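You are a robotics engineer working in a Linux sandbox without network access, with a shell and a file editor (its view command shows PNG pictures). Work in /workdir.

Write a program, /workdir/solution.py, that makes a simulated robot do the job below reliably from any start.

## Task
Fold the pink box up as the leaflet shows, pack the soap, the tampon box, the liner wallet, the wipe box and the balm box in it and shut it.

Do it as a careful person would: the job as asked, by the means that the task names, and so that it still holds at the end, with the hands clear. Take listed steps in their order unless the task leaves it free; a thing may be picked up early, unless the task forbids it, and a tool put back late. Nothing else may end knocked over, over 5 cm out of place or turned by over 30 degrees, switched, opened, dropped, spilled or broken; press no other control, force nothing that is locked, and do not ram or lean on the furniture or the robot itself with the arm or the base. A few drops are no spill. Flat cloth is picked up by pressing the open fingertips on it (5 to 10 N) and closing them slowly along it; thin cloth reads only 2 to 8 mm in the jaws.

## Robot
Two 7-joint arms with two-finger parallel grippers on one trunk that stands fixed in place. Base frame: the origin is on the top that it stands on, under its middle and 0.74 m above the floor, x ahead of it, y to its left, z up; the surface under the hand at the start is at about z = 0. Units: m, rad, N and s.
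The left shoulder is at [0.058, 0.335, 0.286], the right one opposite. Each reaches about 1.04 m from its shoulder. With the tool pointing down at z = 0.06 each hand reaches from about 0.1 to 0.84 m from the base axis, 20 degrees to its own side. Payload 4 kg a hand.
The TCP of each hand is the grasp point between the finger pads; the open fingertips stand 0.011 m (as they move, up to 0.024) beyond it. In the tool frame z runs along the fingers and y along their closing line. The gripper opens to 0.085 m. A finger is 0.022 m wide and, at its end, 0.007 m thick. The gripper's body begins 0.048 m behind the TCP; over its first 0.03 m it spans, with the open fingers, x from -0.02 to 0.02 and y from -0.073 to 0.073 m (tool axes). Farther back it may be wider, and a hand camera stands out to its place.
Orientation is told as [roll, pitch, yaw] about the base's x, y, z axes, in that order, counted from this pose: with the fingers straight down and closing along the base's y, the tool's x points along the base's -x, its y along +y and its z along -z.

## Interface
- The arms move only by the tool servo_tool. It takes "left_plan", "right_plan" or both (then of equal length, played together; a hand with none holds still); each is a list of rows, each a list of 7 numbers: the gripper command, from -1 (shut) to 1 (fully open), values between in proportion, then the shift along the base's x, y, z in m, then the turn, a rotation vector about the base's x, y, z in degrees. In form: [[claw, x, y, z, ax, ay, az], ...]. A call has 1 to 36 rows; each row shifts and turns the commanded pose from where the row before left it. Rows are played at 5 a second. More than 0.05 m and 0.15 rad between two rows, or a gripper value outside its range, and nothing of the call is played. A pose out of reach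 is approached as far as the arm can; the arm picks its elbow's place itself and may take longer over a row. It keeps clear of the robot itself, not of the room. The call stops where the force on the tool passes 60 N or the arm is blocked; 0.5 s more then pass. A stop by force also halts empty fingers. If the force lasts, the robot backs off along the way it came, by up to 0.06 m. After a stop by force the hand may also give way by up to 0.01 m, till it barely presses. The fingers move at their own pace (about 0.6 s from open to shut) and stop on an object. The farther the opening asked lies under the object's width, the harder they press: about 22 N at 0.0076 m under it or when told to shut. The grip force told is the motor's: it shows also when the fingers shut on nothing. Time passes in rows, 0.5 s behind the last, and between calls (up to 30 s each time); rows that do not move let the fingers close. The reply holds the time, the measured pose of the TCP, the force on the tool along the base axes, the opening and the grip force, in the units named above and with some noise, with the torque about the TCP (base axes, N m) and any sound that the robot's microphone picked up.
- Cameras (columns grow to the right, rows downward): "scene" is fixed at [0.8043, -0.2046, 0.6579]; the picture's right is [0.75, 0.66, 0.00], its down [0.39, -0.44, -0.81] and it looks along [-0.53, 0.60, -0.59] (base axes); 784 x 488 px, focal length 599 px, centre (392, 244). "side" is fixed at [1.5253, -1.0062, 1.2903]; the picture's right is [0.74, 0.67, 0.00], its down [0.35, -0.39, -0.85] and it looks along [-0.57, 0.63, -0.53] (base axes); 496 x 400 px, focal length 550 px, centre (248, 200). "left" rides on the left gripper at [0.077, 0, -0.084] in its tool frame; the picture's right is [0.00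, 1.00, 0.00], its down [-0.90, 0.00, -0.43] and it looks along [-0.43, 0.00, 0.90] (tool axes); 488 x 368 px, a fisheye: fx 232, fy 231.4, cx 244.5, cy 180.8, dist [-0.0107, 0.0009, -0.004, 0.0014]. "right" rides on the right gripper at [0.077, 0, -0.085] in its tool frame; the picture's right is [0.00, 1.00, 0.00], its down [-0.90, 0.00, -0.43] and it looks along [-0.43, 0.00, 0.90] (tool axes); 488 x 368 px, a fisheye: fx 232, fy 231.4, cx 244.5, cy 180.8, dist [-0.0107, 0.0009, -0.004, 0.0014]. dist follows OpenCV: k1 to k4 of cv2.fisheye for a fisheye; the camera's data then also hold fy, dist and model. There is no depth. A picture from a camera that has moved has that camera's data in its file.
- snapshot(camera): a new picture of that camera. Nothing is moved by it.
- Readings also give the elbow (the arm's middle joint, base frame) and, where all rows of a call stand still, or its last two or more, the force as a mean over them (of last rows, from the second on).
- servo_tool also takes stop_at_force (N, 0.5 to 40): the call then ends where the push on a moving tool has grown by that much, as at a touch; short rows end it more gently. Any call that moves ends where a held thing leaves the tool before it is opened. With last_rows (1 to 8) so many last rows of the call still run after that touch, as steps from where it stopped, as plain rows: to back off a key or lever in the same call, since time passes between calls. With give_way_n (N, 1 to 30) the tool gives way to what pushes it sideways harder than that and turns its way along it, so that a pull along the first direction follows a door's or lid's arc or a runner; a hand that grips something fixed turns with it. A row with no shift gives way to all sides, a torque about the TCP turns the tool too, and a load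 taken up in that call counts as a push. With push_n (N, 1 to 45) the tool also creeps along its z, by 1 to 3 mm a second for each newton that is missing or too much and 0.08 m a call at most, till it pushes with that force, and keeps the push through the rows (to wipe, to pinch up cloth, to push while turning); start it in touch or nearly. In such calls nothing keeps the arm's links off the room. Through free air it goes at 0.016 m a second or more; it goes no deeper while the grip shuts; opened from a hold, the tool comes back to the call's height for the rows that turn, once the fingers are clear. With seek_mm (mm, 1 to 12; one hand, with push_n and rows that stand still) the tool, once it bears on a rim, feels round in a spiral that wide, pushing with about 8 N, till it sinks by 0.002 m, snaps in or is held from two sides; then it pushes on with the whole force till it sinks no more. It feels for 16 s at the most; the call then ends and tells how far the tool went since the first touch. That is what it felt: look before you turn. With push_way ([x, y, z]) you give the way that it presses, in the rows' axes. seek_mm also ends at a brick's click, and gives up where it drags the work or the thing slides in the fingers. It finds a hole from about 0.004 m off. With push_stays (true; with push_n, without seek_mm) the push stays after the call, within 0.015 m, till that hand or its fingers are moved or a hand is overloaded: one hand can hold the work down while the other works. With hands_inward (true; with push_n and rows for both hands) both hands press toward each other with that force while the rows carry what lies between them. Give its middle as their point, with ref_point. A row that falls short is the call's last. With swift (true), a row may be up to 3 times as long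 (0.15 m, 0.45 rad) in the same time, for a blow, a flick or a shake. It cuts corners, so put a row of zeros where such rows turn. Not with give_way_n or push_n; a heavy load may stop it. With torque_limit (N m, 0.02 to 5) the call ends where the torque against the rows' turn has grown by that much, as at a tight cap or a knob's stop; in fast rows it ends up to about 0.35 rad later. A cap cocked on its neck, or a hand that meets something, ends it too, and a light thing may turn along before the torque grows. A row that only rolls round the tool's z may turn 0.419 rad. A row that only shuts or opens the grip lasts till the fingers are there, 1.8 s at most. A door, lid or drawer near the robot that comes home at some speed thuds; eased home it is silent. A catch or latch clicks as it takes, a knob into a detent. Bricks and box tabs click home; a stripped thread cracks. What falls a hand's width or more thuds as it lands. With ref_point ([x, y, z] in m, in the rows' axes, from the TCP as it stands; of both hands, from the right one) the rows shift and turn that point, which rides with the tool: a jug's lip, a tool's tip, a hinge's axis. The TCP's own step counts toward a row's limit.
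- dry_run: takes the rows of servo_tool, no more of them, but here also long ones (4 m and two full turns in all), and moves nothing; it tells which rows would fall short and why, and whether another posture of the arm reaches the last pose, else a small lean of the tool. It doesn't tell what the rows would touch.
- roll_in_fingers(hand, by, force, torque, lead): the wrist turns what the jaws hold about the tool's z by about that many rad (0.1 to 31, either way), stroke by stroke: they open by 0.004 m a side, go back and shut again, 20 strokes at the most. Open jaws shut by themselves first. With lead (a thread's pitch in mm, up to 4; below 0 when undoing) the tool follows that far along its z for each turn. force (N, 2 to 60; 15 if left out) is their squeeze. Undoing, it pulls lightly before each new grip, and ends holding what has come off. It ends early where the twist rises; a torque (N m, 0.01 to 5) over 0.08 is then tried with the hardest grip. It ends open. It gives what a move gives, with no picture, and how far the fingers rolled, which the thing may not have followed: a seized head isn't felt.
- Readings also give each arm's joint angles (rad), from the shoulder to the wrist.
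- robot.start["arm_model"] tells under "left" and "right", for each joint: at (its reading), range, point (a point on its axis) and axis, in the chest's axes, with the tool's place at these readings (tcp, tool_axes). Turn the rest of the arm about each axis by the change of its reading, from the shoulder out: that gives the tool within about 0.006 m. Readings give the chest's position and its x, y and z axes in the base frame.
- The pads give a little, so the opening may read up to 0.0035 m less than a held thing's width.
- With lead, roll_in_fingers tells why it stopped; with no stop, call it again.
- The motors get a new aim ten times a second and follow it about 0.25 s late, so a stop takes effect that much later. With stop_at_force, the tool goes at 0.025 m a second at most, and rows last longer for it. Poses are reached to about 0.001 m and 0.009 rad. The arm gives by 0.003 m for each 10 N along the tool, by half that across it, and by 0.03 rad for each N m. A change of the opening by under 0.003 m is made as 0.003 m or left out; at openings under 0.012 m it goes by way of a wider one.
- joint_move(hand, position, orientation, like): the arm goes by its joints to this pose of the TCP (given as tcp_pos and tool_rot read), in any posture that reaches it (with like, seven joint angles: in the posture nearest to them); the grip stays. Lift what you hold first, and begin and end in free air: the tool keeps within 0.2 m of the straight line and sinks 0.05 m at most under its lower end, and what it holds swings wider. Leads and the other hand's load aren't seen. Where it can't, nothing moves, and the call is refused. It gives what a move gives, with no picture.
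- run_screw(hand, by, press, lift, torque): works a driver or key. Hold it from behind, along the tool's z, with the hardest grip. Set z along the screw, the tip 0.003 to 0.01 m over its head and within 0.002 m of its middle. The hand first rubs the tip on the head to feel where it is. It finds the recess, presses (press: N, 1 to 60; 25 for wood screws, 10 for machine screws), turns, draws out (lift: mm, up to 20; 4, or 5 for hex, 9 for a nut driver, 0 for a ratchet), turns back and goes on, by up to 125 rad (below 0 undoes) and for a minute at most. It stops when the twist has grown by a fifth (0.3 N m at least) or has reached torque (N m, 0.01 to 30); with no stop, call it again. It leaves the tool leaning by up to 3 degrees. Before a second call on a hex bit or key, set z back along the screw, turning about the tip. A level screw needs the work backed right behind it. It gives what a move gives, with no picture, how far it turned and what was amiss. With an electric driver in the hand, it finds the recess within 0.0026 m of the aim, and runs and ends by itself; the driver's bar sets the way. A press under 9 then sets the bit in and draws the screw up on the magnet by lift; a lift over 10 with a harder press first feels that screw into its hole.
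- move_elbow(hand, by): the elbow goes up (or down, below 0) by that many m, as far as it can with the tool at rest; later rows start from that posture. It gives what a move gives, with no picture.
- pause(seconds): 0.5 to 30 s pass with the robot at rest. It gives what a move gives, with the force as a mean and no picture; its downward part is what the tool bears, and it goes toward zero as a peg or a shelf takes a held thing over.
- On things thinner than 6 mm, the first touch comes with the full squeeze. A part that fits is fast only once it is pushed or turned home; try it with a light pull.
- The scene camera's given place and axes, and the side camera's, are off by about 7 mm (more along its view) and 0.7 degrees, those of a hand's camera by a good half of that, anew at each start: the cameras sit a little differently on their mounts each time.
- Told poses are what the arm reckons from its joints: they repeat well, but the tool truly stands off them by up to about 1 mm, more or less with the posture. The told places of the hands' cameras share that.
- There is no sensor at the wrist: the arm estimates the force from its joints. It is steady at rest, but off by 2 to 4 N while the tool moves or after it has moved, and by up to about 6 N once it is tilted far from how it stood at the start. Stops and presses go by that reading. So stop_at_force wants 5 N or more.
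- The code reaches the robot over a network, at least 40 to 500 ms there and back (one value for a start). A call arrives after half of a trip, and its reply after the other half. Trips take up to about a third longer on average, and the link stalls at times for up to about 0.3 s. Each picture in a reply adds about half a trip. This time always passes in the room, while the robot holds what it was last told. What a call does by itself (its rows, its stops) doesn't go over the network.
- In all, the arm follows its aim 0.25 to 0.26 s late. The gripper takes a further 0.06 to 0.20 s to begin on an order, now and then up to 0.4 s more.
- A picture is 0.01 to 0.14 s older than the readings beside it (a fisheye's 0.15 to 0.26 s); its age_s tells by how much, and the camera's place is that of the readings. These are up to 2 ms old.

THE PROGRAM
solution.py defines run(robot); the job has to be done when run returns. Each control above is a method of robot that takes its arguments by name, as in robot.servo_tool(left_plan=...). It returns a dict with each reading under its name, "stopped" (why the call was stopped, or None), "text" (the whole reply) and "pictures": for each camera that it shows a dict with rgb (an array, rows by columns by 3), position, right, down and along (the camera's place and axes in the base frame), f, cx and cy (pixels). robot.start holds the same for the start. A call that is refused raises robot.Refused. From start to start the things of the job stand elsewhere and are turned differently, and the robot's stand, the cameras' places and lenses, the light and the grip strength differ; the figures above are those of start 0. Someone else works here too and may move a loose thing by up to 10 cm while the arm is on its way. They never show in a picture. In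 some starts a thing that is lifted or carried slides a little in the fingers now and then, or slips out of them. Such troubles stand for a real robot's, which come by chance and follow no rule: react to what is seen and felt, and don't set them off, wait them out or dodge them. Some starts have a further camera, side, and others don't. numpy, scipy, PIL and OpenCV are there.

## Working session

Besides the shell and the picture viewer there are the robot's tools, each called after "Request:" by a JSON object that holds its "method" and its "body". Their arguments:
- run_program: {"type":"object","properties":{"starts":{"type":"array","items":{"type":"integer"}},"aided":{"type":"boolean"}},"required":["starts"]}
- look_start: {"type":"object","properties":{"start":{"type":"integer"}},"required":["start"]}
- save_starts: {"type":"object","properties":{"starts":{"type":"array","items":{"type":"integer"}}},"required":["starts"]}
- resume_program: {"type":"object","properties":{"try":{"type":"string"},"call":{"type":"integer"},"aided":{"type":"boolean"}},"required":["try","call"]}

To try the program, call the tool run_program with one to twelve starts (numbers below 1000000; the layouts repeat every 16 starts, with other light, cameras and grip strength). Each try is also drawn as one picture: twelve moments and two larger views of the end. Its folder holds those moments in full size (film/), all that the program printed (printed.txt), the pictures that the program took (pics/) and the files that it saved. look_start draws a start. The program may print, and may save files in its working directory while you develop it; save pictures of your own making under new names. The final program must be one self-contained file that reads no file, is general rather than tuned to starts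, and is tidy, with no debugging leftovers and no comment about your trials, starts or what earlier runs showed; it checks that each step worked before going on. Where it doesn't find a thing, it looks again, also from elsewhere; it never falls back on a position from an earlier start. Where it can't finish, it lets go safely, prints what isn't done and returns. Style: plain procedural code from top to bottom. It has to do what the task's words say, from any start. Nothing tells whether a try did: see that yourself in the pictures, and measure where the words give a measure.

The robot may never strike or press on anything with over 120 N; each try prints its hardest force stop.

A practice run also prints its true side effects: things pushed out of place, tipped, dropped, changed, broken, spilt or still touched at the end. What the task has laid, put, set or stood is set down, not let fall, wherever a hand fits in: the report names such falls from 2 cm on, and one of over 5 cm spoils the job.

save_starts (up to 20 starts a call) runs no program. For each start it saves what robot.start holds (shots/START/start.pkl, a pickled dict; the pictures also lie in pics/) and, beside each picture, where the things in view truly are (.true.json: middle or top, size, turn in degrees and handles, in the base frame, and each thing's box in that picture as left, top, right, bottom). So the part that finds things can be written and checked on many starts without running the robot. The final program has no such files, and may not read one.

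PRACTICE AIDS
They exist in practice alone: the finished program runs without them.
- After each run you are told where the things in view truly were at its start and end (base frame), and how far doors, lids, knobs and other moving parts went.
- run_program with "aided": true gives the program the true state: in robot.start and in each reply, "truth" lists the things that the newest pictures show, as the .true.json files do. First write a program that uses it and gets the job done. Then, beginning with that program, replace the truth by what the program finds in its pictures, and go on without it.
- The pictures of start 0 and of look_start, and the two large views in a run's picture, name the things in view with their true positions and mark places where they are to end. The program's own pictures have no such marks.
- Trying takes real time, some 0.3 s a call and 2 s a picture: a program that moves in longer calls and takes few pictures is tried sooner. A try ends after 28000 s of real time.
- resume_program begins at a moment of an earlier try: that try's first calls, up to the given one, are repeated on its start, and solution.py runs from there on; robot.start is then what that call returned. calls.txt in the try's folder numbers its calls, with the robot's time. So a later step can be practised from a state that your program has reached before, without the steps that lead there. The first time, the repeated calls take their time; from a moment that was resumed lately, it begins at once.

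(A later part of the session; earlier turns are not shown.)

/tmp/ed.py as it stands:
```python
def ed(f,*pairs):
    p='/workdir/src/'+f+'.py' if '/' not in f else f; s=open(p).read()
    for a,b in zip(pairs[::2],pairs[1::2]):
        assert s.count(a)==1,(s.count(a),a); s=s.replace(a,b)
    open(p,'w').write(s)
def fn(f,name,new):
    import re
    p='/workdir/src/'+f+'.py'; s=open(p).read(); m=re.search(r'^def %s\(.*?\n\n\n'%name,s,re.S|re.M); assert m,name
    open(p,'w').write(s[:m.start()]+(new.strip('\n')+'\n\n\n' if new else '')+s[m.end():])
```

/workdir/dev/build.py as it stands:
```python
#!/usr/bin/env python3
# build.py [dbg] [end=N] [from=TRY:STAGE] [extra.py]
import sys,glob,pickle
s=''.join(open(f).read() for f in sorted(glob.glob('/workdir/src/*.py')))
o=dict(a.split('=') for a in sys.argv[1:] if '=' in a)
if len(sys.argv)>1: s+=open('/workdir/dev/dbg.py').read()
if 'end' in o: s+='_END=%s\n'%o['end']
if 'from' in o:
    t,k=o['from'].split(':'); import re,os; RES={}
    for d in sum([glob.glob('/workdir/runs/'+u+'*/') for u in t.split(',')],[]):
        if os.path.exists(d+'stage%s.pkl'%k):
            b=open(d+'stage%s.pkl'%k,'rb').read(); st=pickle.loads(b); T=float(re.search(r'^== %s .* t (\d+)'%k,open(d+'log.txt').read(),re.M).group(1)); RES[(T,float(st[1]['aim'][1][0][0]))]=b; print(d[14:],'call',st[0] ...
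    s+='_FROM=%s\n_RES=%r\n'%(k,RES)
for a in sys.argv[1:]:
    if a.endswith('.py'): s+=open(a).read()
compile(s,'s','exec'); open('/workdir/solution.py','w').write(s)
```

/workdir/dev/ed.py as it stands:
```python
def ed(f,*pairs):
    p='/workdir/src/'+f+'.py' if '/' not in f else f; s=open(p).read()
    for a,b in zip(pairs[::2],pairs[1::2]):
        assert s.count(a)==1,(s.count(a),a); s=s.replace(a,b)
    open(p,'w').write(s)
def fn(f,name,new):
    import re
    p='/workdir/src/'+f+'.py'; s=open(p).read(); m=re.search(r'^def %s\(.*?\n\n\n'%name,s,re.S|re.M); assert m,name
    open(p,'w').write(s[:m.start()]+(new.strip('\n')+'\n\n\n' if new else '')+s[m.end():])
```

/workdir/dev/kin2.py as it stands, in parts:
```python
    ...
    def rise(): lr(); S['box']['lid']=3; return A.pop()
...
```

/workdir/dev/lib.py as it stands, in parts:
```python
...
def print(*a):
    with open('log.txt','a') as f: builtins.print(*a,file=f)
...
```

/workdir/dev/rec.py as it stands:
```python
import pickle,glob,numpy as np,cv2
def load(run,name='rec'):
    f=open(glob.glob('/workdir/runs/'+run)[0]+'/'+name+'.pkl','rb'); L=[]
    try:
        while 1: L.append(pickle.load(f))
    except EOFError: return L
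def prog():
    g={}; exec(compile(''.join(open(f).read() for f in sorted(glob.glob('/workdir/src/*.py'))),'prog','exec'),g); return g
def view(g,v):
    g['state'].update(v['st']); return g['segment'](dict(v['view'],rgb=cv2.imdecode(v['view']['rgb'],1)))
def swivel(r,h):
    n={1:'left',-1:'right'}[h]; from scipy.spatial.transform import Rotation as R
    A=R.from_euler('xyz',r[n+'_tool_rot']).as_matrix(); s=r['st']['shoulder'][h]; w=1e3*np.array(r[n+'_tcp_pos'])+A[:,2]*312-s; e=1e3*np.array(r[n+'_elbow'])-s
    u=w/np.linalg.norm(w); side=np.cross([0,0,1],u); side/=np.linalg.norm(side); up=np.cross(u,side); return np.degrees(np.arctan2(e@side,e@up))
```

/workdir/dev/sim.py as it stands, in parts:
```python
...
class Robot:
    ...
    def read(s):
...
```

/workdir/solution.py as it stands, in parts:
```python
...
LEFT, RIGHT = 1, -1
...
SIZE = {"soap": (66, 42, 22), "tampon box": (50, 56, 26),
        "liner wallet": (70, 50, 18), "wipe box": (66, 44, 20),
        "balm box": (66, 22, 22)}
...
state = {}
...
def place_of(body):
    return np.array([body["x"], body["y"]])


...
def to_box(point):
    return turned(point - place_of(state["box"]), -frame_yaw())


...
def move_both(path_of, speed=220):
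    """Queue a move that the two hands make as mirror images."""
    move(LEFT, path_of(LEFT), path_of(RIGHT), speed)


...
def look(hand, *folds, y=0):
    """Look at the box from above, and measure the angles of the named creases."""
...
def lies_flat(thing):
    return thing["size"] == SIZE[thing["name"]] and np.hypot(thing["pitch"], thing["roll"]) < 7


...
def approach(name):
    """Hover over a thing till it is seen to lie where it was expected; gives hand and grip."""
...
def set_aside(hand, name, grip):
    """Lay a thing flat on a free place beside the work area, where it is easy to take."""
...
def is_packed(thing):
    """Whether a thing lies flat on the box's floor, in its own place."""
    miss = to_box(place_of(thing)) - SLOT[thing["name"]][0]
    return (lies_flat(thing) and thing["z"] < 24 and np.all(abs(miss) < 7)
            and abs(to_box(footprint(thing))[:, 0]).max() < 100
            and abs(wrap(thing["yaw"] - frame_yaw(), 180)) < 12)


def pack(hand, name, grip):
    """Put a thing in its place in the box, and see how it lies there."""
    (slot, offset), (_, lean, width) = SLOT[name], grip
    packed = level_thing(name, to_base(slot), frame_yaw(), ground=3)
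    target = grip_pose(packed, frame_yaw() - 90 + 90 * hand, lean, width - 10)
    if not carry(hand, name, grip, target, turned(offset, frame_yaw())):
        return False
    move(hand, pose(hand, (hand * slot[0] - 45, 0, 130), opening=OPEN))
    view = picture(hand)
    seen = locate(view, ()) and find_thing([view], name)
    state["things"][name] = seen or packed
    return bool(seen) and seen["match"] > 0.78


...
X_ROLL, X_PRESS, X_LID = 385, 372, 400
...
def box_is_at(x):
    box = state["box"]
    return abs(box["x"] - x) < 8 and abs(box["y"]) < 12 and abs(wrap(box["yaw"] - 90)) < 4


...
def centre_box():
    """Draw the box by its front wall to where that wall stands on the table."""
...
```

Request:
{"method": "run_program", "body": {"starts": [314,319,304,307,316,426], "aided": true}}

```text
start 314: the program ran to its end; ended at 540 s after 199 calls; force stops 0; side effects: order wipes was dropped, not set down; wipe box was let fall 5 cm into its place; picture: runs/045_start314/film.png
truly, at the start (base frame, m): pink box middle [0.279, 0.144, 0.002], turned 93.0 degrees; soap middle [0.301, -0.105, 0.011], turned -23.0 degrees; pink box inside top [0.277, 0.144, 0.003], turned 93.0 degrees; tampon box middle [0.396, -0.187, 0.013], turned 35.0 degrees; liner wallet middle [0.187, -0.209, 0.009], turned 124.0 degrees; wipe box middle [0.152, 0.363, 0.01], turned 73.0 degrees; balm box middle [0.303, 0.392, 0.011], turned 139.0 degrees; pink box left front ear middle [0.386, 0.016, 0.002], turned to -0.0 degrees (shut 90.0, open 0.0); pink box left side middle [0.287, 0.01, 0.002], turned to 0.0 degrees (shut 90.0, open 0.0); pink box right front ear middle [0.37, 0.284, 0.002], turned to -0.0 degrees (shut 90.0, open 0.0); pink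 box inner wall middle [0.427, 0.153, 0.002], turned to 0.0 degrees (shut 90.0, open 0.0); pink box wall top middle [0.401, 0.151, 0.002], turned to -0.0 degrees (shut 90.0, open 0.0); pink box front wall middle [0.375, 0.15, 0.002], turned to -0.0 degrees (shut 90.0, open 0.0); pink box right side middle [0.271, 0.278, 0.002], turned to 0.0 degrees (shut 90.0, open 0.0); pink box left back ear middle [0.191, 0.005, 0.002], turned to 0.0 degrees (shut 90.0, open 0.0); pink box right back ear middle [0.175, 0.272, 0.002], turned to 0.0 degrees (shut 90.0, open 0.0)
truly, at the end (base frame, m): pink box middle [0.371, 0.0, 0.002], turned 90.0 degrees; soap middle [0.395, -0.011, 0.014], turned -90.0 degrees; pink box inside top [0.37, 0.0, 0.003], turned 90.0 degrees; tampon box middle [0.389, -0.071, 0.016], turned -1.0 degrees; liner wallet middle [0.342, 0.044, 0.012], turned 90.0 degrees; wipe box middle [0.339, 0.044, 0.031], turned 89.0 degrees; balm box middle [0.303, 0.392, 0.011], turned 139.0 degrees; pink box left back ear middle [0.298, -0.086, 0.024], turned to 84.9 degrees (shut 90.0, open 0.0); pink box wall top middle [0.442, -0.001, 0.047], turned to 87.4 degrees (shut 90.0, open 0.0); pink box left side middle [0.37, -0.112, 0.024], turned to 89.2 degrees (shut 90.0, open 0.0); pink box left lid wing middle [0.189, -0.105, 0.05], turned to 94.8 degrees (shut 90.0, open 0.0); pink box left front ear middle [0.442, -0.084, 0.024], turned to 89.6 degrees (shut 90.0, open 0.0); pink box inner wall middle [0.438, -0.001, 0.025], turned to 91.7 degrees (shut 90.0, open 0.0); pink box back wall middle [0.275, 0.0, 0.007], turned to 14.5 degrees (shut 90.0, open 0.0); pink box front wall middle [0.446, -0.001, 0.024], turned to 89.3 degrees (shut 90.0, open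 0.0); pink box lid middle [0.187, 0.001, 0.033], turned to 2.1 degrees (shut 90.0, open 0.0)
truly, parts that move: pink box left front ear turns from 90 (shut) to 0 (open) degrees: -0 at the start, -17.6 to 119.2 on the way, 89.6 at the end; pink box left side turns from 90 (shut) to 0 (open) degrees: 0 at the start, 0 to 143.8 on the way, 89.2 at the end; pink box right front ear turns from 90 (shut) to 0 (open) degrees: -0 at the start, -14.9 to 118.5 on the way, 89.6 at the end; pink box inner wall turns from 90 (shut) to 0 (open) degrees: 0 at the start, 0 to 108.7 on the way, 91.7 at the end; pink box wall top turns from 90 (shut) to 0 (open) degrees: -0 at the start, -0 to 97.7 on the way, 87.4 at the end; pink box front wall turns from 90 (shut) to 0 (open) degrees: -0 at the start, -0 to 90.3 on the way, 89.3 at the end; pink box right side turns from 90 (shut) to 0 (open) degrees: 0 at the start, 0 to 143.1 on the way, 89.2 at the end; pink box left back ear turns from 90 (shut) to 0 (open) degrees: 0 at the start, -18 to 85.4 on the way, 84.9 at the end
Stopped: the liner wallet was not found.
Not done: packing the things, shutting the lid.

start 319: the program ran to its end; ended at 425 s after 164 calls; force stops 0; side effects: order wipes was dropped, not set down; wipe box was let fall 5 cm into its place; picture: runs/045_start319/film.png
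truly, at the start (base frame, m): pink box middle [0.293, 0.225, 0.002], turned 95.0 degrees; soap middle [0.403, -0.108, 0.011], turned -95.0 degrees; pink box inside top [0.291, 0.225, 0.003], turned 95.0 degrees; tampon box middle [0.32, -0.004, 0.013], turned 1.0 degrees; liner wallet middle [0.163, -0.01, 0.009], turned 66.0 degrees; wipe box middle [0.343, 0.512, 0.01], turned 56.0 degrees; balm box middle [0.211, 0.488, 0.011], turned 133.0 degrees; pink box right front ear middle [0.381, 0.367, 0.002], turned to -0.0 degrees (shut 90.0, open 0.0); pink box left front ear middle [0.403, 0.099, 0.002], turned to -0.0 degrees (shut 90.0, open 0.0); pink box left side middle [0.304, 0.091, 0.002], turned to 0.0 degrees (shut 90.0, open 0.0); pink box right side middle [0.282, 0.358, 0.002], turned to 0.0 degrees (shut 90.0, open 0.0); pink box left back ear middle [0.208, 0.083, 0.002], turned to 0.0 degrees (shut 90.0, open 0.0); pink box inner wall middle [0.44, 0.237, 0.002], turned to 0.0 degrees (shut 90.0, open 0.0); pink box wall top middle [0.415, 0.235, 0.002], turned to -0.0 degrees (shut 90.0, open 0.0); pink box front wall middle [0.389, 0.233, 0.002], turned to -0.0 degrees (shut 90.0, open 0.0); pink box right back ear middle [0.186, 0.35, 0.002], turned to 0.0 degrees (shut 90.0, open 0.0)
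truly, at the end (base frame, m): pink box middle [0.374, -0.002, 0.002], turned 90.0 degrees; soap middle [0.4, -0.009, 0.014], turned -90.0 degrees; pink box inside top [0.373, -0.002, 0.003], turned 90.0 degrees; tampon box middle [0.393, -0.073, 0.016], turned 0.0 degrees; liner wallet middle [0.343, 0.042, 0.012], turned -91.0 degrees; wipe box middle [0.338, 0.051, 0.031], turned 84.0 degrees; balm box middle [0.211, 0.488, 0.011], turned 133.0 degrees; pink box left back ear middle [0.3, -0.088, 0.024], turned to 83.9 degrees (shut 90.0, open 0.0); pink box wall top middle [0.445, -0.002, 0.047], turned to 88.5 degrees (shut 90.0, open 0.0); pink box left side middle [0.373, -0.114, 0.024], turned to 89.2 degrees (shut 90.0, open 0.0); pink box left lid wing middle [0.192, -0.106, 0.051], turned to 94.2 degrees (shut 90.0, open 0.0); pink box back wall middle [0.278, -0.001, 0.007], turned to 15.1 degrees (shut 90.0, open 0.0); pink box left front ear middle [0.444, -0.086, 0.024], turned to 89.6 degrees (shut 90.0, open 0.0); pink box inner wall middle [0.441, -0.002, 0.025], turned to 90.6 degrees (shut 90.0, open 0.0); pink box front wall middle [0.449, -0.002, 0.024], turned to 89.3 degrees (shut 90.0, open 0.0); pink box lid middle [0.191, 0.0, 0.034], turned to 1.9 degrees (shut 90.0, open 0.0)
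truly, parts that move: pink box right front ear turns from 90 (shut) to 0 (open) degrees: -0 at the start, -17 to 124.4 on the way, 89.6 at the end; pink box left front ear turns from 90 (shut) to 0 (open) degrees: -0 at the start, -18.1 to 117.1 on the way, 89.6 at the end; pink box left side turns from 90 (shut) to 0 (open) degrees: 0 at the start, 0 to 144 on the way, 89.2 at the end; pink box right side turns from 90 (shut) to 0 (open) degrees: 0 at the start, 0 to 143.6 on the way, 89.2 at the end; pink box left back ear turns from 90 (shut) to 0 (open) degrees: 0 at the start, -18.5 to 84.3 on the way, 83.9 at the end; pink box inner wall turns from 90 (shut) to 0 (open) degrees: 0 at the start, 0 to 108.6 on the way, 90.6 at the end; pink box wall top turns from 90 (shut) to 0 (open) degrees: -0 at the start, -0 to 97.8 on the way, 88.5 at the end; pink box front wall turns from 90 (shut) to 0 (open) degrees: -0 at the start, -0 to 90.4 on the way, 89.3 at the end
Stopped: the liner wallet was not found.
Not done: packing the things, shutting the lid.

start 304: the program ran to its end; ended at 793 s after 399 calls; force stops 1, the hardest at 60 N; side effects: wipe box was let fall 5 cm into its place; picture: runs/045_start304/film.png
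truly, at the start (base frame, m): pink box middle [0.3, 0.323, 0.002], turned 97.0 degrees; soap middle [0.37, 0.085, 0.011], turned 54.0 degrees; pink box inside top [0.298, 0.323, 0.003], turned 97.0 degrees; tampon box middle [0.174, 0.107, 0.013], turned 171.0 degrees; liner wallet middle [0.279, 0.047, 0.009], turned -72.0 degrees; wipe box middle [0.314, 0.567, 0.01], turned -108.0 degrees; balm box middle [0.22, 0.529, 0.011], turned 44.0 degrees; pink box right front ear middle [0.382, 0.469, 0.002], turned to -0.0 degrees (shut 90.0, open 0.0); pink box left side middle [0.316, 0.19, 0.002], turned to 0.0 degrees (shut 90.0, open 0.0); pink box left front ear middle [0.415, 0.203, 0.002], turned to -0.0 degrees (shut 90.0, open 0.0); pink box inner wall middle [0.447, 0.342, 0.002], turned to -0.0 degrees (shut 90.0, open 0.0); pink box left back ear middle [0.221, 0.179, 0.002], turned to 0.0 degrees (shut 90.0, open 0.0); pink box wall top middle [0.421, 0.339, 0.002], turned to -0.0 degrees (shut 90.0, open 0.0); pink box right side middle [0.283, 0.457, 0.002], turned to 0.0 degrees (shut 90.0, open 0.0); pink box front wall middle [0.396, 0.335, 0.002], turned to -0.0 degrees (shut 90.0, open 0.0); pink box left lid wing middle [0.126, 0.177, 0.002], turned to 0.0 degrees (shut 90.0, open 0.0)
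truly, at the end (base frame, m): pink box middle [0.377, -0.044, 0.002], turned 88.0 degrees; soap middle [0.4, -0.054, 0.014], turned -94.0 degrees; pink box inside top [0.376, -0.044, 0.003], turned 88.0 degrees; tampon box middle [0.393, -0.113, 0.016], turned -1.0 degrees; liner wallet middle [0.353, -0.035, 0.012], turned -94.0 degrees; wipe box middle [0.339, 0.009, 0.028], turned -94.0 degrees; balm box middle [0.22, 0.529, 0.011], turned 44.0 degrees; pink box wall top middle [0.448, -0.047, 0.047], turned to 87.4 degrees (shut 90.0, open 0.0); pink box right front ear middle [0.452, 0.036, 0.025], turned to 89.6 degrees (shut 90.0, open 0.0); pink box inner wall middle [0.444, -0.047, 0.025], turned to 91.6 degrees (shut 90.0, open 0.0); pink box front wall middle [0.452, -0.047, 0.024], turned to 89.3 degrees (shut 90.0, open 0.0); pink box right side middle [0.382, 0.067, 0.024], turned to 89.0 degrees (shut 90.0, open 0.0); pink box right back ear middle [0.308, 0.045, 0.024], turned to 85.5 degrees (shut 90.0, open 0.0); pink box left front ear middle [0.445, -0.131, 0.024], turned to 89.6 degrees (shut 90.0, open 0.0); pink box left side middle [0.373, -0.156, 0.024], turned to 89.2 degrees (shut 90.0, open 0.0); pink box back wall middle [0.281, -0.04, 0.007], turned to 14.6 degrees (shut 90.0, open 0.0)
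truly, parts that move: pink box right front ear turns from 90 (shut) to 0 (open) degrees: -0 at the start, -17.6 to 123.1 on the way, 89.6 at the end; pink box left side turns from 90 (shut) to 0 (open) degrees: 0 at the start, 0 to 143.9 on the way, 89.2 at the end; pink box left front ear turns from 90 (shut) to 0 (open) degrees: -0 at the start, -17.8 to 119.5 on the way, 89.6 at the end; pink box inner wall turns from 90 (shut) to 0 (open) degrees: -0 at the start, -0 to 109.6 on the way, 91.6 at the end; pink box left back ear turns from 90 (shut) to 0 (open) degrees: 0 at the start, -18.2 to 85.7 on the way, 85.1 at the end; pink box wall top turns from 90 (shut) to 0 (open) degrees: -0 at the start, -0 to 97.5 on the way, 87.4 at the end; pink box right side turns from 90 (shut) to 0 (open) degrees: 0 at the start, 0 to 143.8 on the way, 89 at the end; pink box front wall turns from 90 (shut) to 0 (open) degrees: -0 at the start, -0 to 90 on the way, 89.3 at the end
Stopped: the things could not all be put in their places.
Not done: packing the things, shutting the lid.

start 307: the program ran to its end; ended at 501 s after 197 calls; force stops 0; side effects: order wipes was dropped, not set down; wipe box was let fall 5 cm into its place; picture: runs/045_start307/film.png
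truly, at the start (base frame, m): pink box middle [0.398, 0.241, 0.002], turned 77.0 degrees; soap middle [0.132, 0.073, 0.011], turned 62.0 degrees; pink box inside top [0.397, 0.242, 0.003], turned 77.0 degrees; tampon box middle [0.23, -0.052, 0.013], turned -77.0 degrees; liner wallet middle [0.352, 0.028, 0.009], turned -122.0 degrees; wipe box middle [0.354, 0.472, 0.01], turned -126.0 degrees; balm box middle [0.443, 0.509, 0.011], turned -116.0 degrees; pink box left side middle [0.368, 0.11, 0.002], turned to 0.0 degrees (shut 90.0, open 0.0); pink box left front ear middle [0.465, 0.089, 0.002], turned to -0.0 degrees (shut 90.0, open 0.0); pink box left back ear middle [0.275, 0.132, 0.002], turned to 0.0 degrees (shut 90.0, open 0.0); pink box front wall middle [0.493, 0.22, 0.002], turned to -0.0 degrees (shut 90.0, open 0.0); pink box left lid wing middle [0.184, 0.163, 0.002], turned to 0.0 degrees (shut 90.0, open 0.0); pink box wall top middle [0.518, 0.214, 0.002], turned to -0.0 degrees (shut 90.0, open 0.0); pink box inner wall middle [0.543, 0.208, 0.002], turned to -0.0 degrees (shut 90.0, open 0.0); pink box back wall middle [0.304, 0.263, 0.002], turned to -0.0 degrees (shut 90.0, open 0.0); pink box right back ear middle [0.334, 0.393, 0.002], turned to 0.0 degrees (shut 90.0, open 0.0)
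truly, at the end (base frame, m): pink box middle [0.374, 0.005, 0.002], turned 90.0 degrees; soap middle [0.397, -0.003, 0.014], turned -89.0 degrees; pink box inside top [0.372, 0.005, 0.003], turned 90.0 degrees; tampon box middle [0.393, -0.066, 0.016], turned -179.0 degrees; liner wallet middle [0.342, 0.046, 0.012], turned -89.0 degrees; wipe box middle [0.343, 0.04, 0.031], turned -92.0 degrees; balm box middle [0.443, 0.509, 0.011], turned -116.0 degrees; pink box left back ear middle [0.301, -0.081, 0.023], turned to 84.9 degrees (shut 90.0, open 0.0); pink box left side middle [0.374, -0.106, 0.024], turned to 91.4 degrees (shut 90.0, open 0.0); pink box wall top middle [0.445, 0.005, 0.047], turned to 89.4 degrees (shut 90.0, open 0.0); pink box left lid wing middle [0.192, -0.102, 0.049], turned to 94.2 degrees (shut 90.0, open 0.0); pink box back wall middle [0.278, 0.004, 0.007], turned to 14.3 degrees (shut 90.0, open 0.0); pink box left front ear middle [0.445, -0.077, 0.023], turned to 89.6 degrees (shut 90.0, open 0.0); pink box inner wall middle [0.441, 0.005, 0.025], turned to 89.7 degrees (shut 90.0, open 0.0); pink box front wall middle [0.448, 0.005, 0.024], turned to 89.4 degrees (shut 90.0, open 0.0); pink box lid middle [0.19, 0.004, 0.032], turned to 2.2 degrees (shut 90.0, open 0.0)
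truly, parts that move: pink box left side turns from 90 (shut) to 0 (open) degrees: 0 at the start, 0 to 144.1 on the way, 91.4 at the end; pink box left front ear turns from 90 (shut) to 0 (open) degrees: -0 at the start, -18.3 to 118.1 on the way, 89.6 at the end; pink box left back ear turns from 90 (shut) to 0 (open) degrees: 0 at the start, -18.7 to 85.3 on the way, 84.9 at the end; pink box front wall turns from 90 (shut) to 0 (open) degrees: -0 at the start, -0 to 90.4 on the way, 89.4 at the end; pink box left lid wing turns from 90 (shut) to 0 (open) degrees: 0 at the start, 0 to 172 on the way, 94.2 at the end; pink box wall top turns from 90 (shut) to 0 (open) degrees: -0 at the start, -0 to 97.6 on the way, 89.4 at the end; pink box inner wall turns from 90 (shut) to 0 (open) degrees: -0 at the start, -0 to 108.7 on the way, 89.7 at the end; pink box back wall turns from 90 (shut) to 0 (open) degrees: -0 at the start, -0.4 to 15.9 on the way, 14.3 at the end
Stopped: the liner wallet was not found.
Not done: packing the things, shutting the lid.

start 316: the program ran to its end; ended at 828 s after 368 calls; force stops 0; side effects: order tampons was dropped, not set down; tampon box was let fall 8 cm into its place; picture: runs/045_start316/film.png
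truly, at the start (base frame, m): pink box middle [0.316, 0.271, 0.002], turned 96.0 degrees; soap middle [0.404, -0.011, 0.011], turned -25.0 degrees; pink box inside top [0.314, 0.271, 0.003], turned 96.0 degrees; tampon box middle [0.284, -0.009, 0.013], turned -76.0 degrees; liner wallet middle [0.263, -0.187, 0.009], turned -40.0 degrees; wipe box middle [0.194, 0.551, 0.01], turned 27.0 degrees; balm box middle [0.312, 0.659, 0.011], turned -89.0 degrees; pink box left side middle [0.33, 0.138, 0.002], turned to 0.0 degrees (shut 90.0, open 0.0); box folding leaflet middle [-0.044, 0.673, 0.133], turned 78.0 degrees; pink box left front ear middle [0.428, 0.148, 0.002], turned to -0.0 degrees (shut 90.0, open 0.0); pink box left back ear middle [0.234, 0.128, 0.002], turned to 0.0 degrees (shut 90.0, open 0.0); pink box left lid wing middle [0.139, 0.128, 0.002], turned to 0.0 degrees (shut 90.0, open 0.0); pink box front wall middle [0.412, 0.281, 0.002], turned to -0.0 degrees (shut 90.0, open 0.0); pink box wall top middle [0.438, 0.284, 0.002], turned to -0.0 degrees (shut 90.0, open 0.0); pink box inner wall middle [0.463, 0.287, 0.002], turned to -0.0 degrees (shut 90.0, open 0.0); pink box back wall middle [0.219, 0.261, 0.002], turned to -0.0 degrees (shut 90.0, open 0.0)
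truly, at the end (base frame, m): pink box middle [0.372, 0.002, 0.002], turned 91.0 degrees; soap middle [0.384, -0.006, 0.024], turned -82.0 degrees; pink box inside top [0.37, 0.002, 0.003], turned 91.0 degrees; tampon box middle [0.388, -0.069, 0.016], turned -179.0 degrees; liner wallet middle [0.34, 0.047, 0.012], turned -90.0 degrees; wipe box middle [0.336, -0.025, 0.013], turned 90.0 degrees; balm box middle [0.396, 0.066, 0.014], turned -88.0 degrees; pink box right lid wing middle [0.366, 0.108, 0.03], turned to 93.5 degrees (shut 90.0, open 0.0); pink box left lid wing middle [0.37, -0.104, 0.03], turned to 93.9 degrees (shut 90.0, open 0.0); pink box right side middle [0.37, 0.114, 0.024], turned to 89.1 degrees (shut 90.0, open 0.0); pink box left side middle [0.374, -0.11, 0.024], turned to 89.5 degrees (shut 90.0, open 0.0); pink box right back ear middle [0.299, 0.087, 0.024], turned to 89.3 degrees (shut 90.0, open 0.0); pink box left back ear middle [0.302, -0.086, 0.024], turned to 89.4 degrees (shut 90.0, open 0.0); pink box right front ear middle [0.441, 0.087, 0.024], turned to 89.6 degrees (shut 90.0, open 0.0); pink box left front ear middle [0.444, -0.08, 0.024], turned to 89.6 degrees (shut 90.0, open 0.0); pink box lid middle [0.365, 0.002, 0.047], turned to 92.4 degrees (shut 90.0, open 0.0)
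truly, parts that move: pink box left side turns from 90 (shut) to 0 (open) degrees: 0 at the start, 0 to 143.7 on the way, 89.5 at the end; pink box left front ear turns from 90 (shut) to 0 (open) degrees: -0 at the start, -17.4 to 123.9 on the way, 89.6 at the end; pink box left back ear turns from 90 (shut) to 0 (open) degrees: 0 at the start, -17.8 to 89.4 on the way, 89.4 at the end; pink box left lid wing turns from 90 (shut) to 0 (open) degrees: 0 at the start, 0 to 172 on the way, 93.9 at the end; pink box front wall turns from 90 (shut) to 0 (open) degrees: -0 at the start, -0.1 to 90.5 on the way, 89.3 at the end; pink box wall top turns from 90 (shut) to 0 (open) degrees: -0 at the start, -0 to 97.8 on the way, 87.2 at the end; pink box inner wall turns from 90 (shut) to 0 (open) degrees: -0 at the start, -0 to 109.4 on the way, 91.8 at the end; pink box back wall turns from 90 (shut) to 0 (open) degrees: -0 at the start, -0.1 to 90.5 on the way, 90.5 at the end
The box is folded, packed and shut.

start 426: the program ran to its end; ended at 612 s after 256 calls; force stops 0; side effects: none; picture: runs/045_start426/film.png
truly, at the start (base frame, m): pink box middle [0.279, 0.144, 0.002], turned 93.0 degrees; soap middle [0.301, -0.105, 0.011], turned -23.0 degrees; pink box inside top [0.277, 0.144, 0.003], turned 93.0 degrees; tampon box middle [0.396, -0.187, 0.013], turned 35.0 degrees; liner wallet middle [0.187, -0.209, 0.009], turned 124.0 degrees; wipe box middle [0.153, 0.363, 0.01], turned 73.0 degrees; balm box middle [0.303, 0.392, 0.011], turned 139.0 degrees; pink box left front ear middle [0.386, 0.016, 0.002], turned to -0.0 degrees (shut 90.0, open 0.0); pink box left side middle [0.287, 0.01, 0.002], turned to 0.0 degrees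 (shut 90.0, open 0.0); pink box front wall middle [0.375, 0.15, 0.002], turned to -0.0 degrees (shut 90.0, open 0.0); pink box wall top middle [0.401, 0.151, 0.002], turned to -0.0 degrees (shut 90.0, open 0.0); pink box inner wall middle [0.427, 0.153, 0.002], turned to 0.0 degrees (shut 90.0, open 0.0); pink box left back ear middle [0.191, 0.005, 0.002], turned to 0.0 degrees (shut 90.0, open 0.0); pink box right front ear middle [0.37, 0.284, 0.002], turned to -0.0 degrees (shut 90.0, open 0.0); pink box back wall middle [0.182, 0.139, 0.002], turned to -0.0 degrees (shut 90.0, open 0.0); pink box right side middle [0.271, 0.278, 0.002], turned to 0.0 degrees (shut 90.0, open 0.0)
truly, at the end (base frame, m): pink box middle [0.368, 0.001, 0.002], turned 90.0 degrees; soap middle [0.393, -0.009, 0.014], turned -88.0 degrees; pink box inside top [0.366, 0.001, 0.003], turned 90.0 degrees; tampon box middle [0.387, -0.07, 0.016], turned -3.0 degrees; liner wallet middle [0.338, 0.046, 0.012], turned 90.0 degrees; wipe box middle [0.334, -0.032, 0.013], turned 91.0 degrees; balm box middle [0.392, 0.063, 0.014], turned 90.0 degrees; pink box right side middle [0.368, 0.113, 0.024], turned to 89.8 degrees (shut 90.0, open 0.0); pink box right lid wing middle [0.363, 0.107, 0.026], turned to 93.8 degrees (shut 90.0, open 0.0); pink box left side middle [0.369, -0.11, 0.024], turned to 89.6 degrees (shut 90.0, open 0.0); pink box left lid wing middle [0.364, -0.105, 0.026], turned to 93.5 degrees (shut 90.0, open 0.0); pink box right back ear middle [0.297, 0.087, 0.024], turned to 89.4 degrees (shut 90.0, open 0.0); pink box left back ear middle [0.298, -0.085, 0.024], turned to 89.4 degrees (shut 90.0, open 0.0); pink box right front ear middle [0.439, 0.085, 0.024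], turned to 89.6 degrees (shut 90.0, open 0.0); pink box left front ear middle [0.439, -0.081, 0.024], turned to 89.6 degrees (shut 90.0, open 0.0); pink box lid middle [0.361, 0.001, 0.044], turned to 95.0 degrees (shut 90.0, open 0.0)
truly, parts that move: pink box left front ear turns from 90 (shut) to 0 (open) degrees: -0 at the start, -17.5 to 122.6 on the way, 89.6 at the end; pink box left side turns from 90 (shut) to 0 (open) degrees: 0 at the start, 0 to 143.7 on the way, 89.6 at the end; pink box front wall turns from 90 (shut) to 0 (open) degrees: -0 at the start, -0 to 90.4 on the way, 89.3 at the end; pink box wall top turns from 90 (shut) to 0 (open) degrees: -0 at the start, -0 to 97.6 on the way, 88.3 at the end; pink box inner wall turns from 90 (shut) to 0 (open) degrees: 0 at the start, 0 to 109.4 on the way, 90.8 at the end; pink box left back ear turns from 90 (shut) to 0 (open) degrees: 0 at the start, -17.8 to 89.4 on the way, 89.4 at the end; pink box right front ear turns from 90 (shut) to 0 (open) degrees: -0 at the start, -16.7 to 122.2 on the way, 89.6 at the end; pink box back wall turns from 90 (shut) to 0 (open) degrees: -0 at the start, -0 to 90.6 on the way, 87.6 at the end
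The box is folded, packed and shut.
```

```bash
cd /workdir
grep -H -A1 "held thing left\|slip\|slid" runs/0{29,32,33,34,37,39,41,45}*/log.txt | grep -o "^runs/[0-9a-z_]*\|\] \(carry\|pick_up\|put_down\).*" | paste -sd' ' | grep -o "runs/[0-9a-z_]* \] [a-z_]* [A-Z(0-9 -]*" | cut -c6-; for s in 316 426; do echo == $s; sed -n '/== 7/,$p' runs/045_start$s/log.txt | grep -v "pick_up\|see True\|elbow\|\] carry\|\] approach\|\] look" | cut -c1-110; done
```

```text
037_start101 ] carry L(88 20 190
037_start108 ] carry L(96 -34 190
037_start97 ] pick_up L(136 -74 190
039_start221 ] pick_up L(260 1 150
045_start304 ] pick_up L(351 6 151
045_start304 ] pick_up L(349 3 150
== 316
== 7 pack_things call 94 t 280 cpu 22
[97|287] centre_box L(54 -70 14|-2 -1 1|w10) IW=92
  approach soap: (408 -251 90) h22 m0.97 err(-2 2 -0) z11
[106|304] put_down R(-8 -23 12|0 -1 0|w42)
  pack soap: (393 -8 90) h22 m0.94 err(-2 1 -0) z14
  approach tamp: (312 -251 90) h26 m0.95 err(-3 1 -0) z13
  DROP tampon box at X 134
  carry tamp: (370 -187 89) h26 m0.98 err(58 65 -1) z50
  approach soap: (393 -9 89) h22 m0.83 err(-2 0 -1) z14
  approach soap: (393 -9 89) h22 m0.88 err(-2 0 -1) z14
  approach tamp: (370 -185 89) h26 m0.95 err(58 67 -1) z50
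[131|348] put_down R(-71 -16 17|-1 -3 0|w55)
  pack tamp: (384 -69 89) h26 m0.91 err(-2 2 -1) z16
  approach line: (363 -325 90) h18 m0.97 err(-2 1 -0) z9
[139|362] over_walls LID=2
  DROP liner wallet at X 100
  carry line: (344 -79 91) h18 m0.84 err(-1 12 1) z50
  approach soap: (393 -8 89) h22 m0.88 err(-2 1 -1) z14
  approach soap: (393 -8 89) h22 m0.89 err(-2 1 -1) z14
  approach tamp: (378 -71 271) h26 m0.77 err(-8 0 1) z16
  approach tamp: (397 -71 91) h26 m0.75 err(11 0 1) z16
  approach tamp: (383 -72 5) h26 m0.78 err(-3 -1 -85) z16
  approach tamp: (385 -71 91) h26 m0.75 err(-1 0 1) z16
  carry tamp: (394 -59 85) h56 m0.86 err(7 2 -5) z16
  approach soap: (392 10 89) h22 m0.88 err(-3 8 -1) z14
  approach soap: (393 2 90) h22 m0.87 err(-2 0 -0) z14
  approach tamp: (395 -63 88) h56 m0.84 err(8 -2 -2) z16
  approach tamp: (398 -61 89) h26 m0.75 err(11 0 -1) z16
  carry tamp: (395 -54 87) h56 m0.87 err(9 0 -1) z16
  approach soap: (393 12 89) h22 m0.92 err(-2 1 -1) z14
[194|455] put_down R(-8 -23 12|0 -2 -1|w42) box(-3 0 y0.0)
[195|457] pack box(-3 0 y0.0)
  pack soap: (392 20 89) h22 m0.95 err(-3 1 -1) z14
  approach tamp: (377 -53 87) h26 m0.72 err(-9 1 -1) z16
  approach tamp: (399 -54 89) h26 m0.71 err(13 0 1) z16
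  carry tamp: (381 -45 90) h26 m0.81 err(-7 0 1) z16
  approach soap: (393 35 89) h22 m0.95 err(-2 1 -1) z14
  approach soap: (393 35 89) h22 m0.92 err(-2 1 -1) z14
  approach tamp: (382 -45 90) h26 m0.84 err(-6 0 1) z16
  approach tamp: (386 -46 90) h26 m0.80 err(-2 -1 1) z16
  carry tamp: (368 -320 263) h26 m0.90 err(-3 0 2) z16
  see False m0.96 (371 41 90.5)  box(-294 -6 y-12.1)
  approach soap: 
  approach soap: 
  search soap: (393 -255 78) h22 m0.77 err(1 0 1) z14
  approach soap: (391 -254 76) h22 m0.93 err(-1 1 -1) z14
[252|560] put_down R(-8 -22 12|-1 -2 0|w42)
  pack soap: (399 -263 78) h22 m0.94 err(-2 1 -1) z14
  approach tamp: (370 -318 81) h26 m0.87 err(-1 2 -0) z16
  approach tamp: (370 -318 81) h26 m0.90 err(-1 2 -0) z16
[265|580] put_down R(-71 -16 17|0 -1 -2|w55)
  pack tamp: (379 -323 79) h26 m0.93 err(-2 3 -0) z16
  approach line: 
  approach line: 
  search line: (302 -296 86) h70 m0.85 err(-3 7 -0) z28
  approach line: (303 -304 84) h50 m0.85 err(-2 -1 -2) z28
  JOINT [ 30. -24.  21. 122.   8.  80. -17.]
   -> [-15.   9.  -5.  98.   1.  73.  10.] 623.7
  JOINT [ -8. -18. -25. 118.  -7.  78. -19.]
   -> [-18.   9.  -8.  98.   1.  73.  10.] 632.7
  approach line: (304 -304 87) h50 m0.85 err(-1 -1 1) z28
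[299|650] put_down R(-14 65 32|-6 -2 9|w70) box(6 1 y-0.2) BW=4
  approach line: (311 -246 2) h18 m0.97 err(-3 -1 0) z14
[307|672] put_down R(45 31 8|1 0 -1|w49) box(7 1 y-0.2)
[308|674] pack box(7 1 y-0.3)
  pack line: (356 -203 79) h18 m0.96 err(-2 2 -0) z12
  approach line: (356 -203 79) h18 m0.92 err(-2 2 -0) z12
[316|689] put_down R(46 32 10|1 2 4|w50) box(-1 -5 y-0.2)
[317|691] pack box(-1 -5 y-0.2)
  pack line: (357 -191 79) h18 m0.95 err(-2 2 0) z12
  approach line: (358 -191 79) h18 m0.94 err(-1 2 -0) z12
[325|704] put_down R(45 30 9|0 -2 -1|w49)
  pack line: (363 -192 78) h18 m0.96 err(-2 1 1) z12
  approach wipe: (192 548 27) h20 m0.97 err(-2 -3 -0) z10
[334|728] put_down L(-30 35 10|0 -1 1|w44)
  pack wipe: (345 -264 76) h20 m0.93 err(1 -1 -1) z13
  approach balm: (312 656 90) h22 m0.94 err(0 -3 -1) z11
[343|751] put_down L(63 -23 11|1 0 1|w22)
  pack balm: (423 -191 77) h22 m0.96 err(-1 -3 -1) z14
[346|756] run box(4 2 y-0.5)
== 8 shut_lid call 346 t 756 cpu 73
[347|760] lid_rise box(4 2 y-0.5)
  rise 168 m0.95  box(1 -1 y0.5)
[350|766] centre_box L(55 -70 14|-1 -2 -1|w10)
[351|774] lid_rise WT=87
  rise 168 m0.94  box(1 -1 y0.6)
[355|784] press L(15 -72 49|1 0 11|w0) R(-1 295 2|0 -2 -1|w0)
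[356|785] press L(15 -72 48|2 0 18|w0) R(-1 295 2|0 -2 -1|w0)
[357|791] swing_lid L(2 -119 62|-1 0 0|w0) LID=51
  NOTUCK 0
[358|798] lid_rise box(1 -1 y1.6) LBE=87 LID=23
  rise 114 m0.95  box(1 -0 y0.4)
[361|806] press L(15 -72 49|1 -1 13|w0)
[362|807] press L(14 -73 48|2 -1 17|w0)
[363|811] swing_lid L(0 -119 63|0 0 0|w0) LID=52
[364|818] press_lid L(0 -140 68|0 0 2|w0) R(0 -29 54|-1 2 8|w0) BW=90 LID=90 FL=91
[365|824] lid_rise LBE=89 RBE=89 LID=92
  rise 0 m0.98  box(1 -1 y0.4)
DONE
== 426
== 7 pack_things call 94 t 277 cpu 23
[97|285] centre_box L(55 -71 14|-3 0 1|w10) IW=91 BW=14
  approach soap: (315 -250 89) h22 m0.97 err(-1 1 -1) z11
[106|301] put_down R(-8 -23 13|-2 1 2|w42)
  pack soap: (394 -9 90) h22 m0.95 err(-1 0 0) z14
  approach tamp: (409 -250 88) h26 m0.95 err(-1 2 -2) z13
[115|317] put_down R(-71 -16 17|-2 -2 1|w55)
  pack tamp: (387 -68 89) h26 m0.93 err(0 2 -0) z16
  approach line: (365 -323 90) h18 m0.97 err(-1 2 -0) z9
[124|333] put_down R(46 31 8|-3 0 1|w49) LID=2
  pack line: (342 47 90) h18 m0.97 err(0 0 0) z12
  approach wipe: (151 362 72) h20 m0.97 err(-2 -1 -1) z10
[133|350] put_down L(478 7 11|-2 -1 1|w43)
  approach wipe: (369 481 90) h20 m0.98 err(-1 -1 0) z10
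  DROP wipe box at X 91
  carry wipe: (339 74 88) h20 m0.81 err(2 -11 -1) z44
  approach soap: (394 -7 90) h22 m0.87 err(-1 2 -0) z14
  approach soap: (395 -10 90) h22 m0.87 err(0 -1 0) z14
  approach tamp: (392 -72 -2) h50 m0.90 err(5 -2 89) z16
  approach tamp: (387 -69 89) h26 m0.86 err(0 1 -0) z16
  approach line: (342 50 90) h18 m0.68 err(0 3 0) z12
  approach line: (342 47 92) h18 m0.59 err(0 0 2) z12
  approach wipe: (330 133 179) h20 m0.74 err(-7 48 -90) z44
  approach wipe: (335 86 89) h20 m0.95 err(-2 1 0) z44
  approach wipe: (330 120 178) h20 m0.72 err(-7 35 89) z44
  approach wipe: (335 87 90) h20 m0.95 err(-2 2 1) z44
[178|431] put_down R(-324 4 9|-1 -3 10|w43)
  approach wipe: (365 -325 89) h20 m0.97 err(-1 1 -2) z10
[185|445] put_down R(-31 35 10|-2 0 1|w43)
  pack wipe: (337 -30 91) h20 m0.93 err(0 1 1) z13
  approach balm: (303 392 139) h22 m0.94 err(0 0 -0) z11
  DROP balm box at X 101
  carry balm: (390 71 4) h66 m0.89 err(0 -3 -28) z36
  approach soap: (396 -4 91) h22 m0.90 err(-1 5 -0) z14
  approach soap: (395 -9 89) h22 m0.90 err(-2 0 -2) z14
  approach tamp: (395 -73 -3) h50 m0.93 err(5 -3 -89) z16
  approach tamp: (389 -68 87) h26 m0.89 err(-1 2 1) z16
  approach line: (342 48 90) h18 m0.96 err(0 1 0) z12
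  approach wipe: (337 -27 89) h20 m0.93 err(0 4 -1) z13
  approach balm: (391 74 0) h66 m0.78 err(1 0 -32) z36
  approach balm: (390 74 89) h66 m0.77 err(0 0 57) z36
[224|521] put_down R(-325 5 42|1 0 1|w22)
  approach balm: (365 -328 89) h22 m0.94 err(0 1 -1) z11
[231|535] put_down R(64 -23 12|-1 1 0|w22)
  pack balm: (395 64 89) h22 m0.96 err(0 1 -1) z14
== 8 shut_lid call 234 t 541 cpu 53
  rise 163 m0.93  box(1 0 y0.3)
[238|553] press L(15 -71 49|0 1 11|w0) R(-1 295 2|-2 0 1|w0)
[239|554] press L(15 -72 48|1 2 16|w0) R(-1 295 2|-2 0 1|w0)
[240|561] swing_lid L(0 -119 62|-2 0 0|w0) LID=52
  NOTUCK 1
[241|564] press_lid L(0 -140 67|0 1 0|w0) R(0 -28 56|-2 4 18|w0) box(1 -9 y0.6) BW=91 LID=88 FL=12
[242|571] lid_rise box(1 -9 y0.3) RBE=87 LID=45
  rise 86 m0.92  box(0 -0 y-0.2)
[245|576] centre_box L(55 -70 13|-1 0 1|w10)
  rise 89 m0.94  box(1 0 y0.2)
[249|592] press L(15 -72 48|0 -1 10|w0) R(1 122 40|-1 1 0|w0) WT=88 BW=49
[250|593] press L(15 -73 48|1 0 16|w0) R(1 122 40|-1 1 0|w0)
[251|596] swing_lid L(0 -120 62|-1 0 2|w0) LID=64 FL=30
[252|603] press_lid L(0 -140 67|0 1 1|w0) R(1 -30 50|-2 -1 3|w0) box(2 3 y0.8) BW=88 LID=95 FL=85
[253|609] lid_rise box(2 3 y0.5) LBE=89 RBE=89
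  rise -0 m0.97  box(0 1 y-0.1)
DONE
```

```bash
cd /workdir && python3 - <<'E'
import sys,glob,re; sys.path.insert(0,'dev')
from rec import *
N=0
for d in sorted(glob.glob('runs/03[3479]*')+glob.glob('runs/04[15]*')):
    try: L=[r for r in load(d[5:]) if 'time_s' in r]
    except Exception: continue
    log=open(d+'/log.txt').read().split('DROP')[0]; nmax=max(map(int,re.findall(r'\[(\d+)\|',log)or[0])); k=0; T={}; pos=[]
    for r in load(d[5:]):
        for t in r.get('truth') or []: T[t['name']]=np.round(1e3*np.array(t['centre'])).astype(int)
        pos.append((r['n'],dict(T)))
    P=dict(pos); lines=log.split('\n'); N+=1
    for i,l in enumerate(lines):
        if 'put_down' in l: k+=1
        m=re.match(r'  (carry|set_aside|pack) (\w+): ',l)
        if m and m.group(1)=='carry':
            n=[x for x in T if x.startswith(m.group(2))][0]; c=[(int(a),int(t),w) for a,t,w in re.findall(r'\[(\d+)\|(\d+)\] (\w+)','\n'.join(lines[max(0,i-8):i]))]; a=[x for x in c if x[2]=='pick_up']
            if a: print(d[5:],'carry#',k,n[:4],P[a[0][0]-1][n],'->',l[13:40],[x[18:50] for x in lines[i-6:i] if 'STOP' in x],re.findall(r'\] (\w+).*\|(w\d\d)\)','\n'.join(lines[i-5:i]))[-3:])
print(N)
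E
```

```text
Traceback (most recent call last):
  File "<stdin>", line 9, in <module>
KeyError: 'centre'
```

```bash
cd /workdir && cat > dev/slips.py <<'E'
import sys,glob,re; sys.path.insert(0,'/workdir/dev')
from rec import *
N=0
for d in sorted(sum([glob.glob('runs/'+a+'*') for a in sys.argv[1:]],[])):
    try: L=load(d[5:])
    except Exception: continue
    log=open(d+'/log.txt').read().split('DROP')[0]; k=0; T={}; P={}
    for r in L:
        for t in r.get('truth') or []:
            if 'centre' in t: T[t['name']]=np.round(1e3*np.array(t['centre'])).astype(int)
        P[r['n']]=dict(T)
    lines=log.split('\n'); N+=1
    for i,l in enumerate(lines):
        if 'put_down' in l: k+=1
        m=re.match(r'  (carry) (\w+): ',l)
        if m:
            n=[x for x in T if x.startswith(m.group(2))][0]; c=[(int(a),int(t),w) for a,t,w in re.findall(r'\[(\d+)\|(\d+)\] (\w+)','\n'.join(lines[max(0,i-8):i]))]; a=[x for x in c if x[2]=='pick_up']
            if a: print(d[5:],'#',k,n[:4],P[a[0][0]-1][n],'->',l[14:33],[x[18:42] for x in lines[i-6:i] if 'STOP' in x],[a[:4]+b for a,b in re.findall(r'\] (\w+).*\|(w\d\d)\)','\n'.join(lines[i-5:i]))[-3:]])
print(N)
E
python3 dev/slips.py 033 034 037 039 041 045
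```

```text
034_start2 # 6 wipe [382 519  10] -> (397 463 130) h20 m [] ['pickw60', 'pickw34', 'pickw60']
037_start101 # 1 tamp [428 -27  13] -> (415 -178 137) h26  ['row 17 (right hand): the'] ['pickw55', 'pickw55', 'carrw46']
037_start101 # 1 tamp [429 -26  15] -> (427 -150 138) h26  [] ['pickw75', 'pickw50', 'pickw76']
037_start108 # 1 soap [404 -11  11] -> (404 -59 141) h22 m ['row 6 (right hand): the '] ['pickw42', 'pickw42', 'carrw32']
037_start97 # 1 tamp [160  20  13] -> (160 22 155) h26 m0 ['row 2 (right hand): the '] ['pickw72', 'pickw55', 'pickw46']
039_start208 # 7 balm [220 529  11] -> (142 538 45) h22 m0 [] ['pickw38', 'pickw12', 'pickw38']
039_start213 # 2 line [271 -18   9] -> (316 -80 25) h18 m0 [] ['pickw71', 'pickw41', 'pickw66']
039_start221 # 3 soap [ 366 -327   11] -> (278 -334 90) h22 m [] ['pickw58', 'pickw32', 'pickw58']
039_start221 # 4 soap [ 279 -336   11] -> (361 -324 92) h22 m ['row 2 (right hand): the '] ['pickw58', 'pickw42', 'pickw32']
041_start307 # 2 soap [132  73  11] -> (66 109 53) h22 m0. [] ['pickw58', 'pickw32', 'pickw58']
041_start319 # 2 tamp [320  -4  13] -> (230 -18 86) h56 m0 [] ['pickw72', 'pickw46', 'pickw72']
045_start314 # 3 soap [ 315 -250   11] -> (321 -187 89) h22 m [] ['pickw58', 'pickw32', 'pickw58']
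50
```

```bash
cd /workdir && python3 - <<'E'
import sys; sys.path.insert(0,'dev')
from ed import *
ed('c_things','"""Put a thing in its place in the box, and see how it lies there."""','"""Put a thing in its place in the box; False unless it is then seen to lie there."""',
'seen["match"] > 0.78','seen["match"] > 0.78 and is_packed(seen)')
fn('c_things','pack_things','''def place_open_box():
    """Look at the open box, and draw it to its place if it stands elsewhere."""
    for _ in range(4):
        look(LEFT, "back wall", "flap", y=30)
        if box_is_at(X_PRESS):
            return
        centre_box()
    raise RuntimeError("the open box could not be drawn to its place")


def pack_things():
    """Pack the things in their order.

    One that has fallen in or against the box is laid aside first; then the box
    and the things in it are checked again.
    """
    state["box"].update({"floor": 0, "back wall": 14, "lid": 3})
    place_open_box()
    waiting = list(SIZE)
    for _ in range(40):
        rise(90)
        move_both(rest_pose)
        if not waiting:
            return
        name = waiting[0]
        hand, grip = approach(name)
        thing = state["things"][name]
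        if is_packed(thing):
            waiting.remove(name)
        elif np.all(abs(to_box(place_of(thing))) < (165, 125)):
            if set_aside(hand, name, grip):
                place_open_box()
                waiting = list(SIZE)
            else:
                look(hand, y=30)
        elif not lies_flat(thing) or grip[2] != SIZE[name][1] or abs(grip[1]) > 15:
            set_aside(hand, name, grip)
        elif pack(hand, name, grip):
            waiting.remove(name)
        else:
            look(hand, y=30)
    raise RuntimeError("the things could not all be put in their places")
''')
E
python3 dev/build.py && python3 -m pyflakes solution.py; grep -h -A3 "== 7" runs/039*/log.txt | grep "see" | cut -c1-60 | head -12; timeout 100 python3 dev/kin2.py "[3,4]" | cut -c1-40; tail -5 solution.py
```

```text
  see True m0.98 (400 -2 89.0) BW~14 FL~40 box(1 2 y-0.1)
  see True m0.98 (398 -5 89.4) BW~14 FL~37 box(-1 1 y-0.3)
  see True m0.98 (401 -3 89.1) BW~14 FL~36 box(-1 3 y-0.1)
  see True m0.98 (374 1 89.8)  box(-1 3 y-0.3)
  see True m0.99 (399 -3 88.9) BW~14 FL~40 box(2 1 y-0.3)
  see True m0.98 (399 -2 89.3) BW~14 FL~37 box(-1 1 y-0.1)
  see True m0.98 (372 1 89.9)  box(-2 1 y-0.1)
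  see True m0.97 (398 -2 89.4) BW~16 FL~4 box(1 -1 y-0.6)
  see True m0.97 (402 -4 89.1) BW~14 FL~32 box(-1 3 y-0.0)
  see True m0.98 (397 -2 89.0) BW~13 FL~39 box(-1 -1 y-0.3)
  see True m0.98 (397 -5 89.1) BW~13 FL~42 box(3 -1 y-0.5)
  see True m0.98 (402 -5 88.8) BW~14 FL~38 box(1 4 y0.2)
SHORT swing_lid -1 j1  -49.. -49 j2    4
            print("Stopped: %s." % trouble)
            print("Not done: %s." % ", ".join(title for title, _ in STEPS[number:]))
            return
    let_go()
    print("The box is folded, packed and shut.")
python3.13: No module named pyflakes
```

```bash
cd /workdir && cp solution.py keep/v046.py && grep -c "" solution.py && grep -n "_log\|open(\|truth" solution.py
```

```text
1600
```

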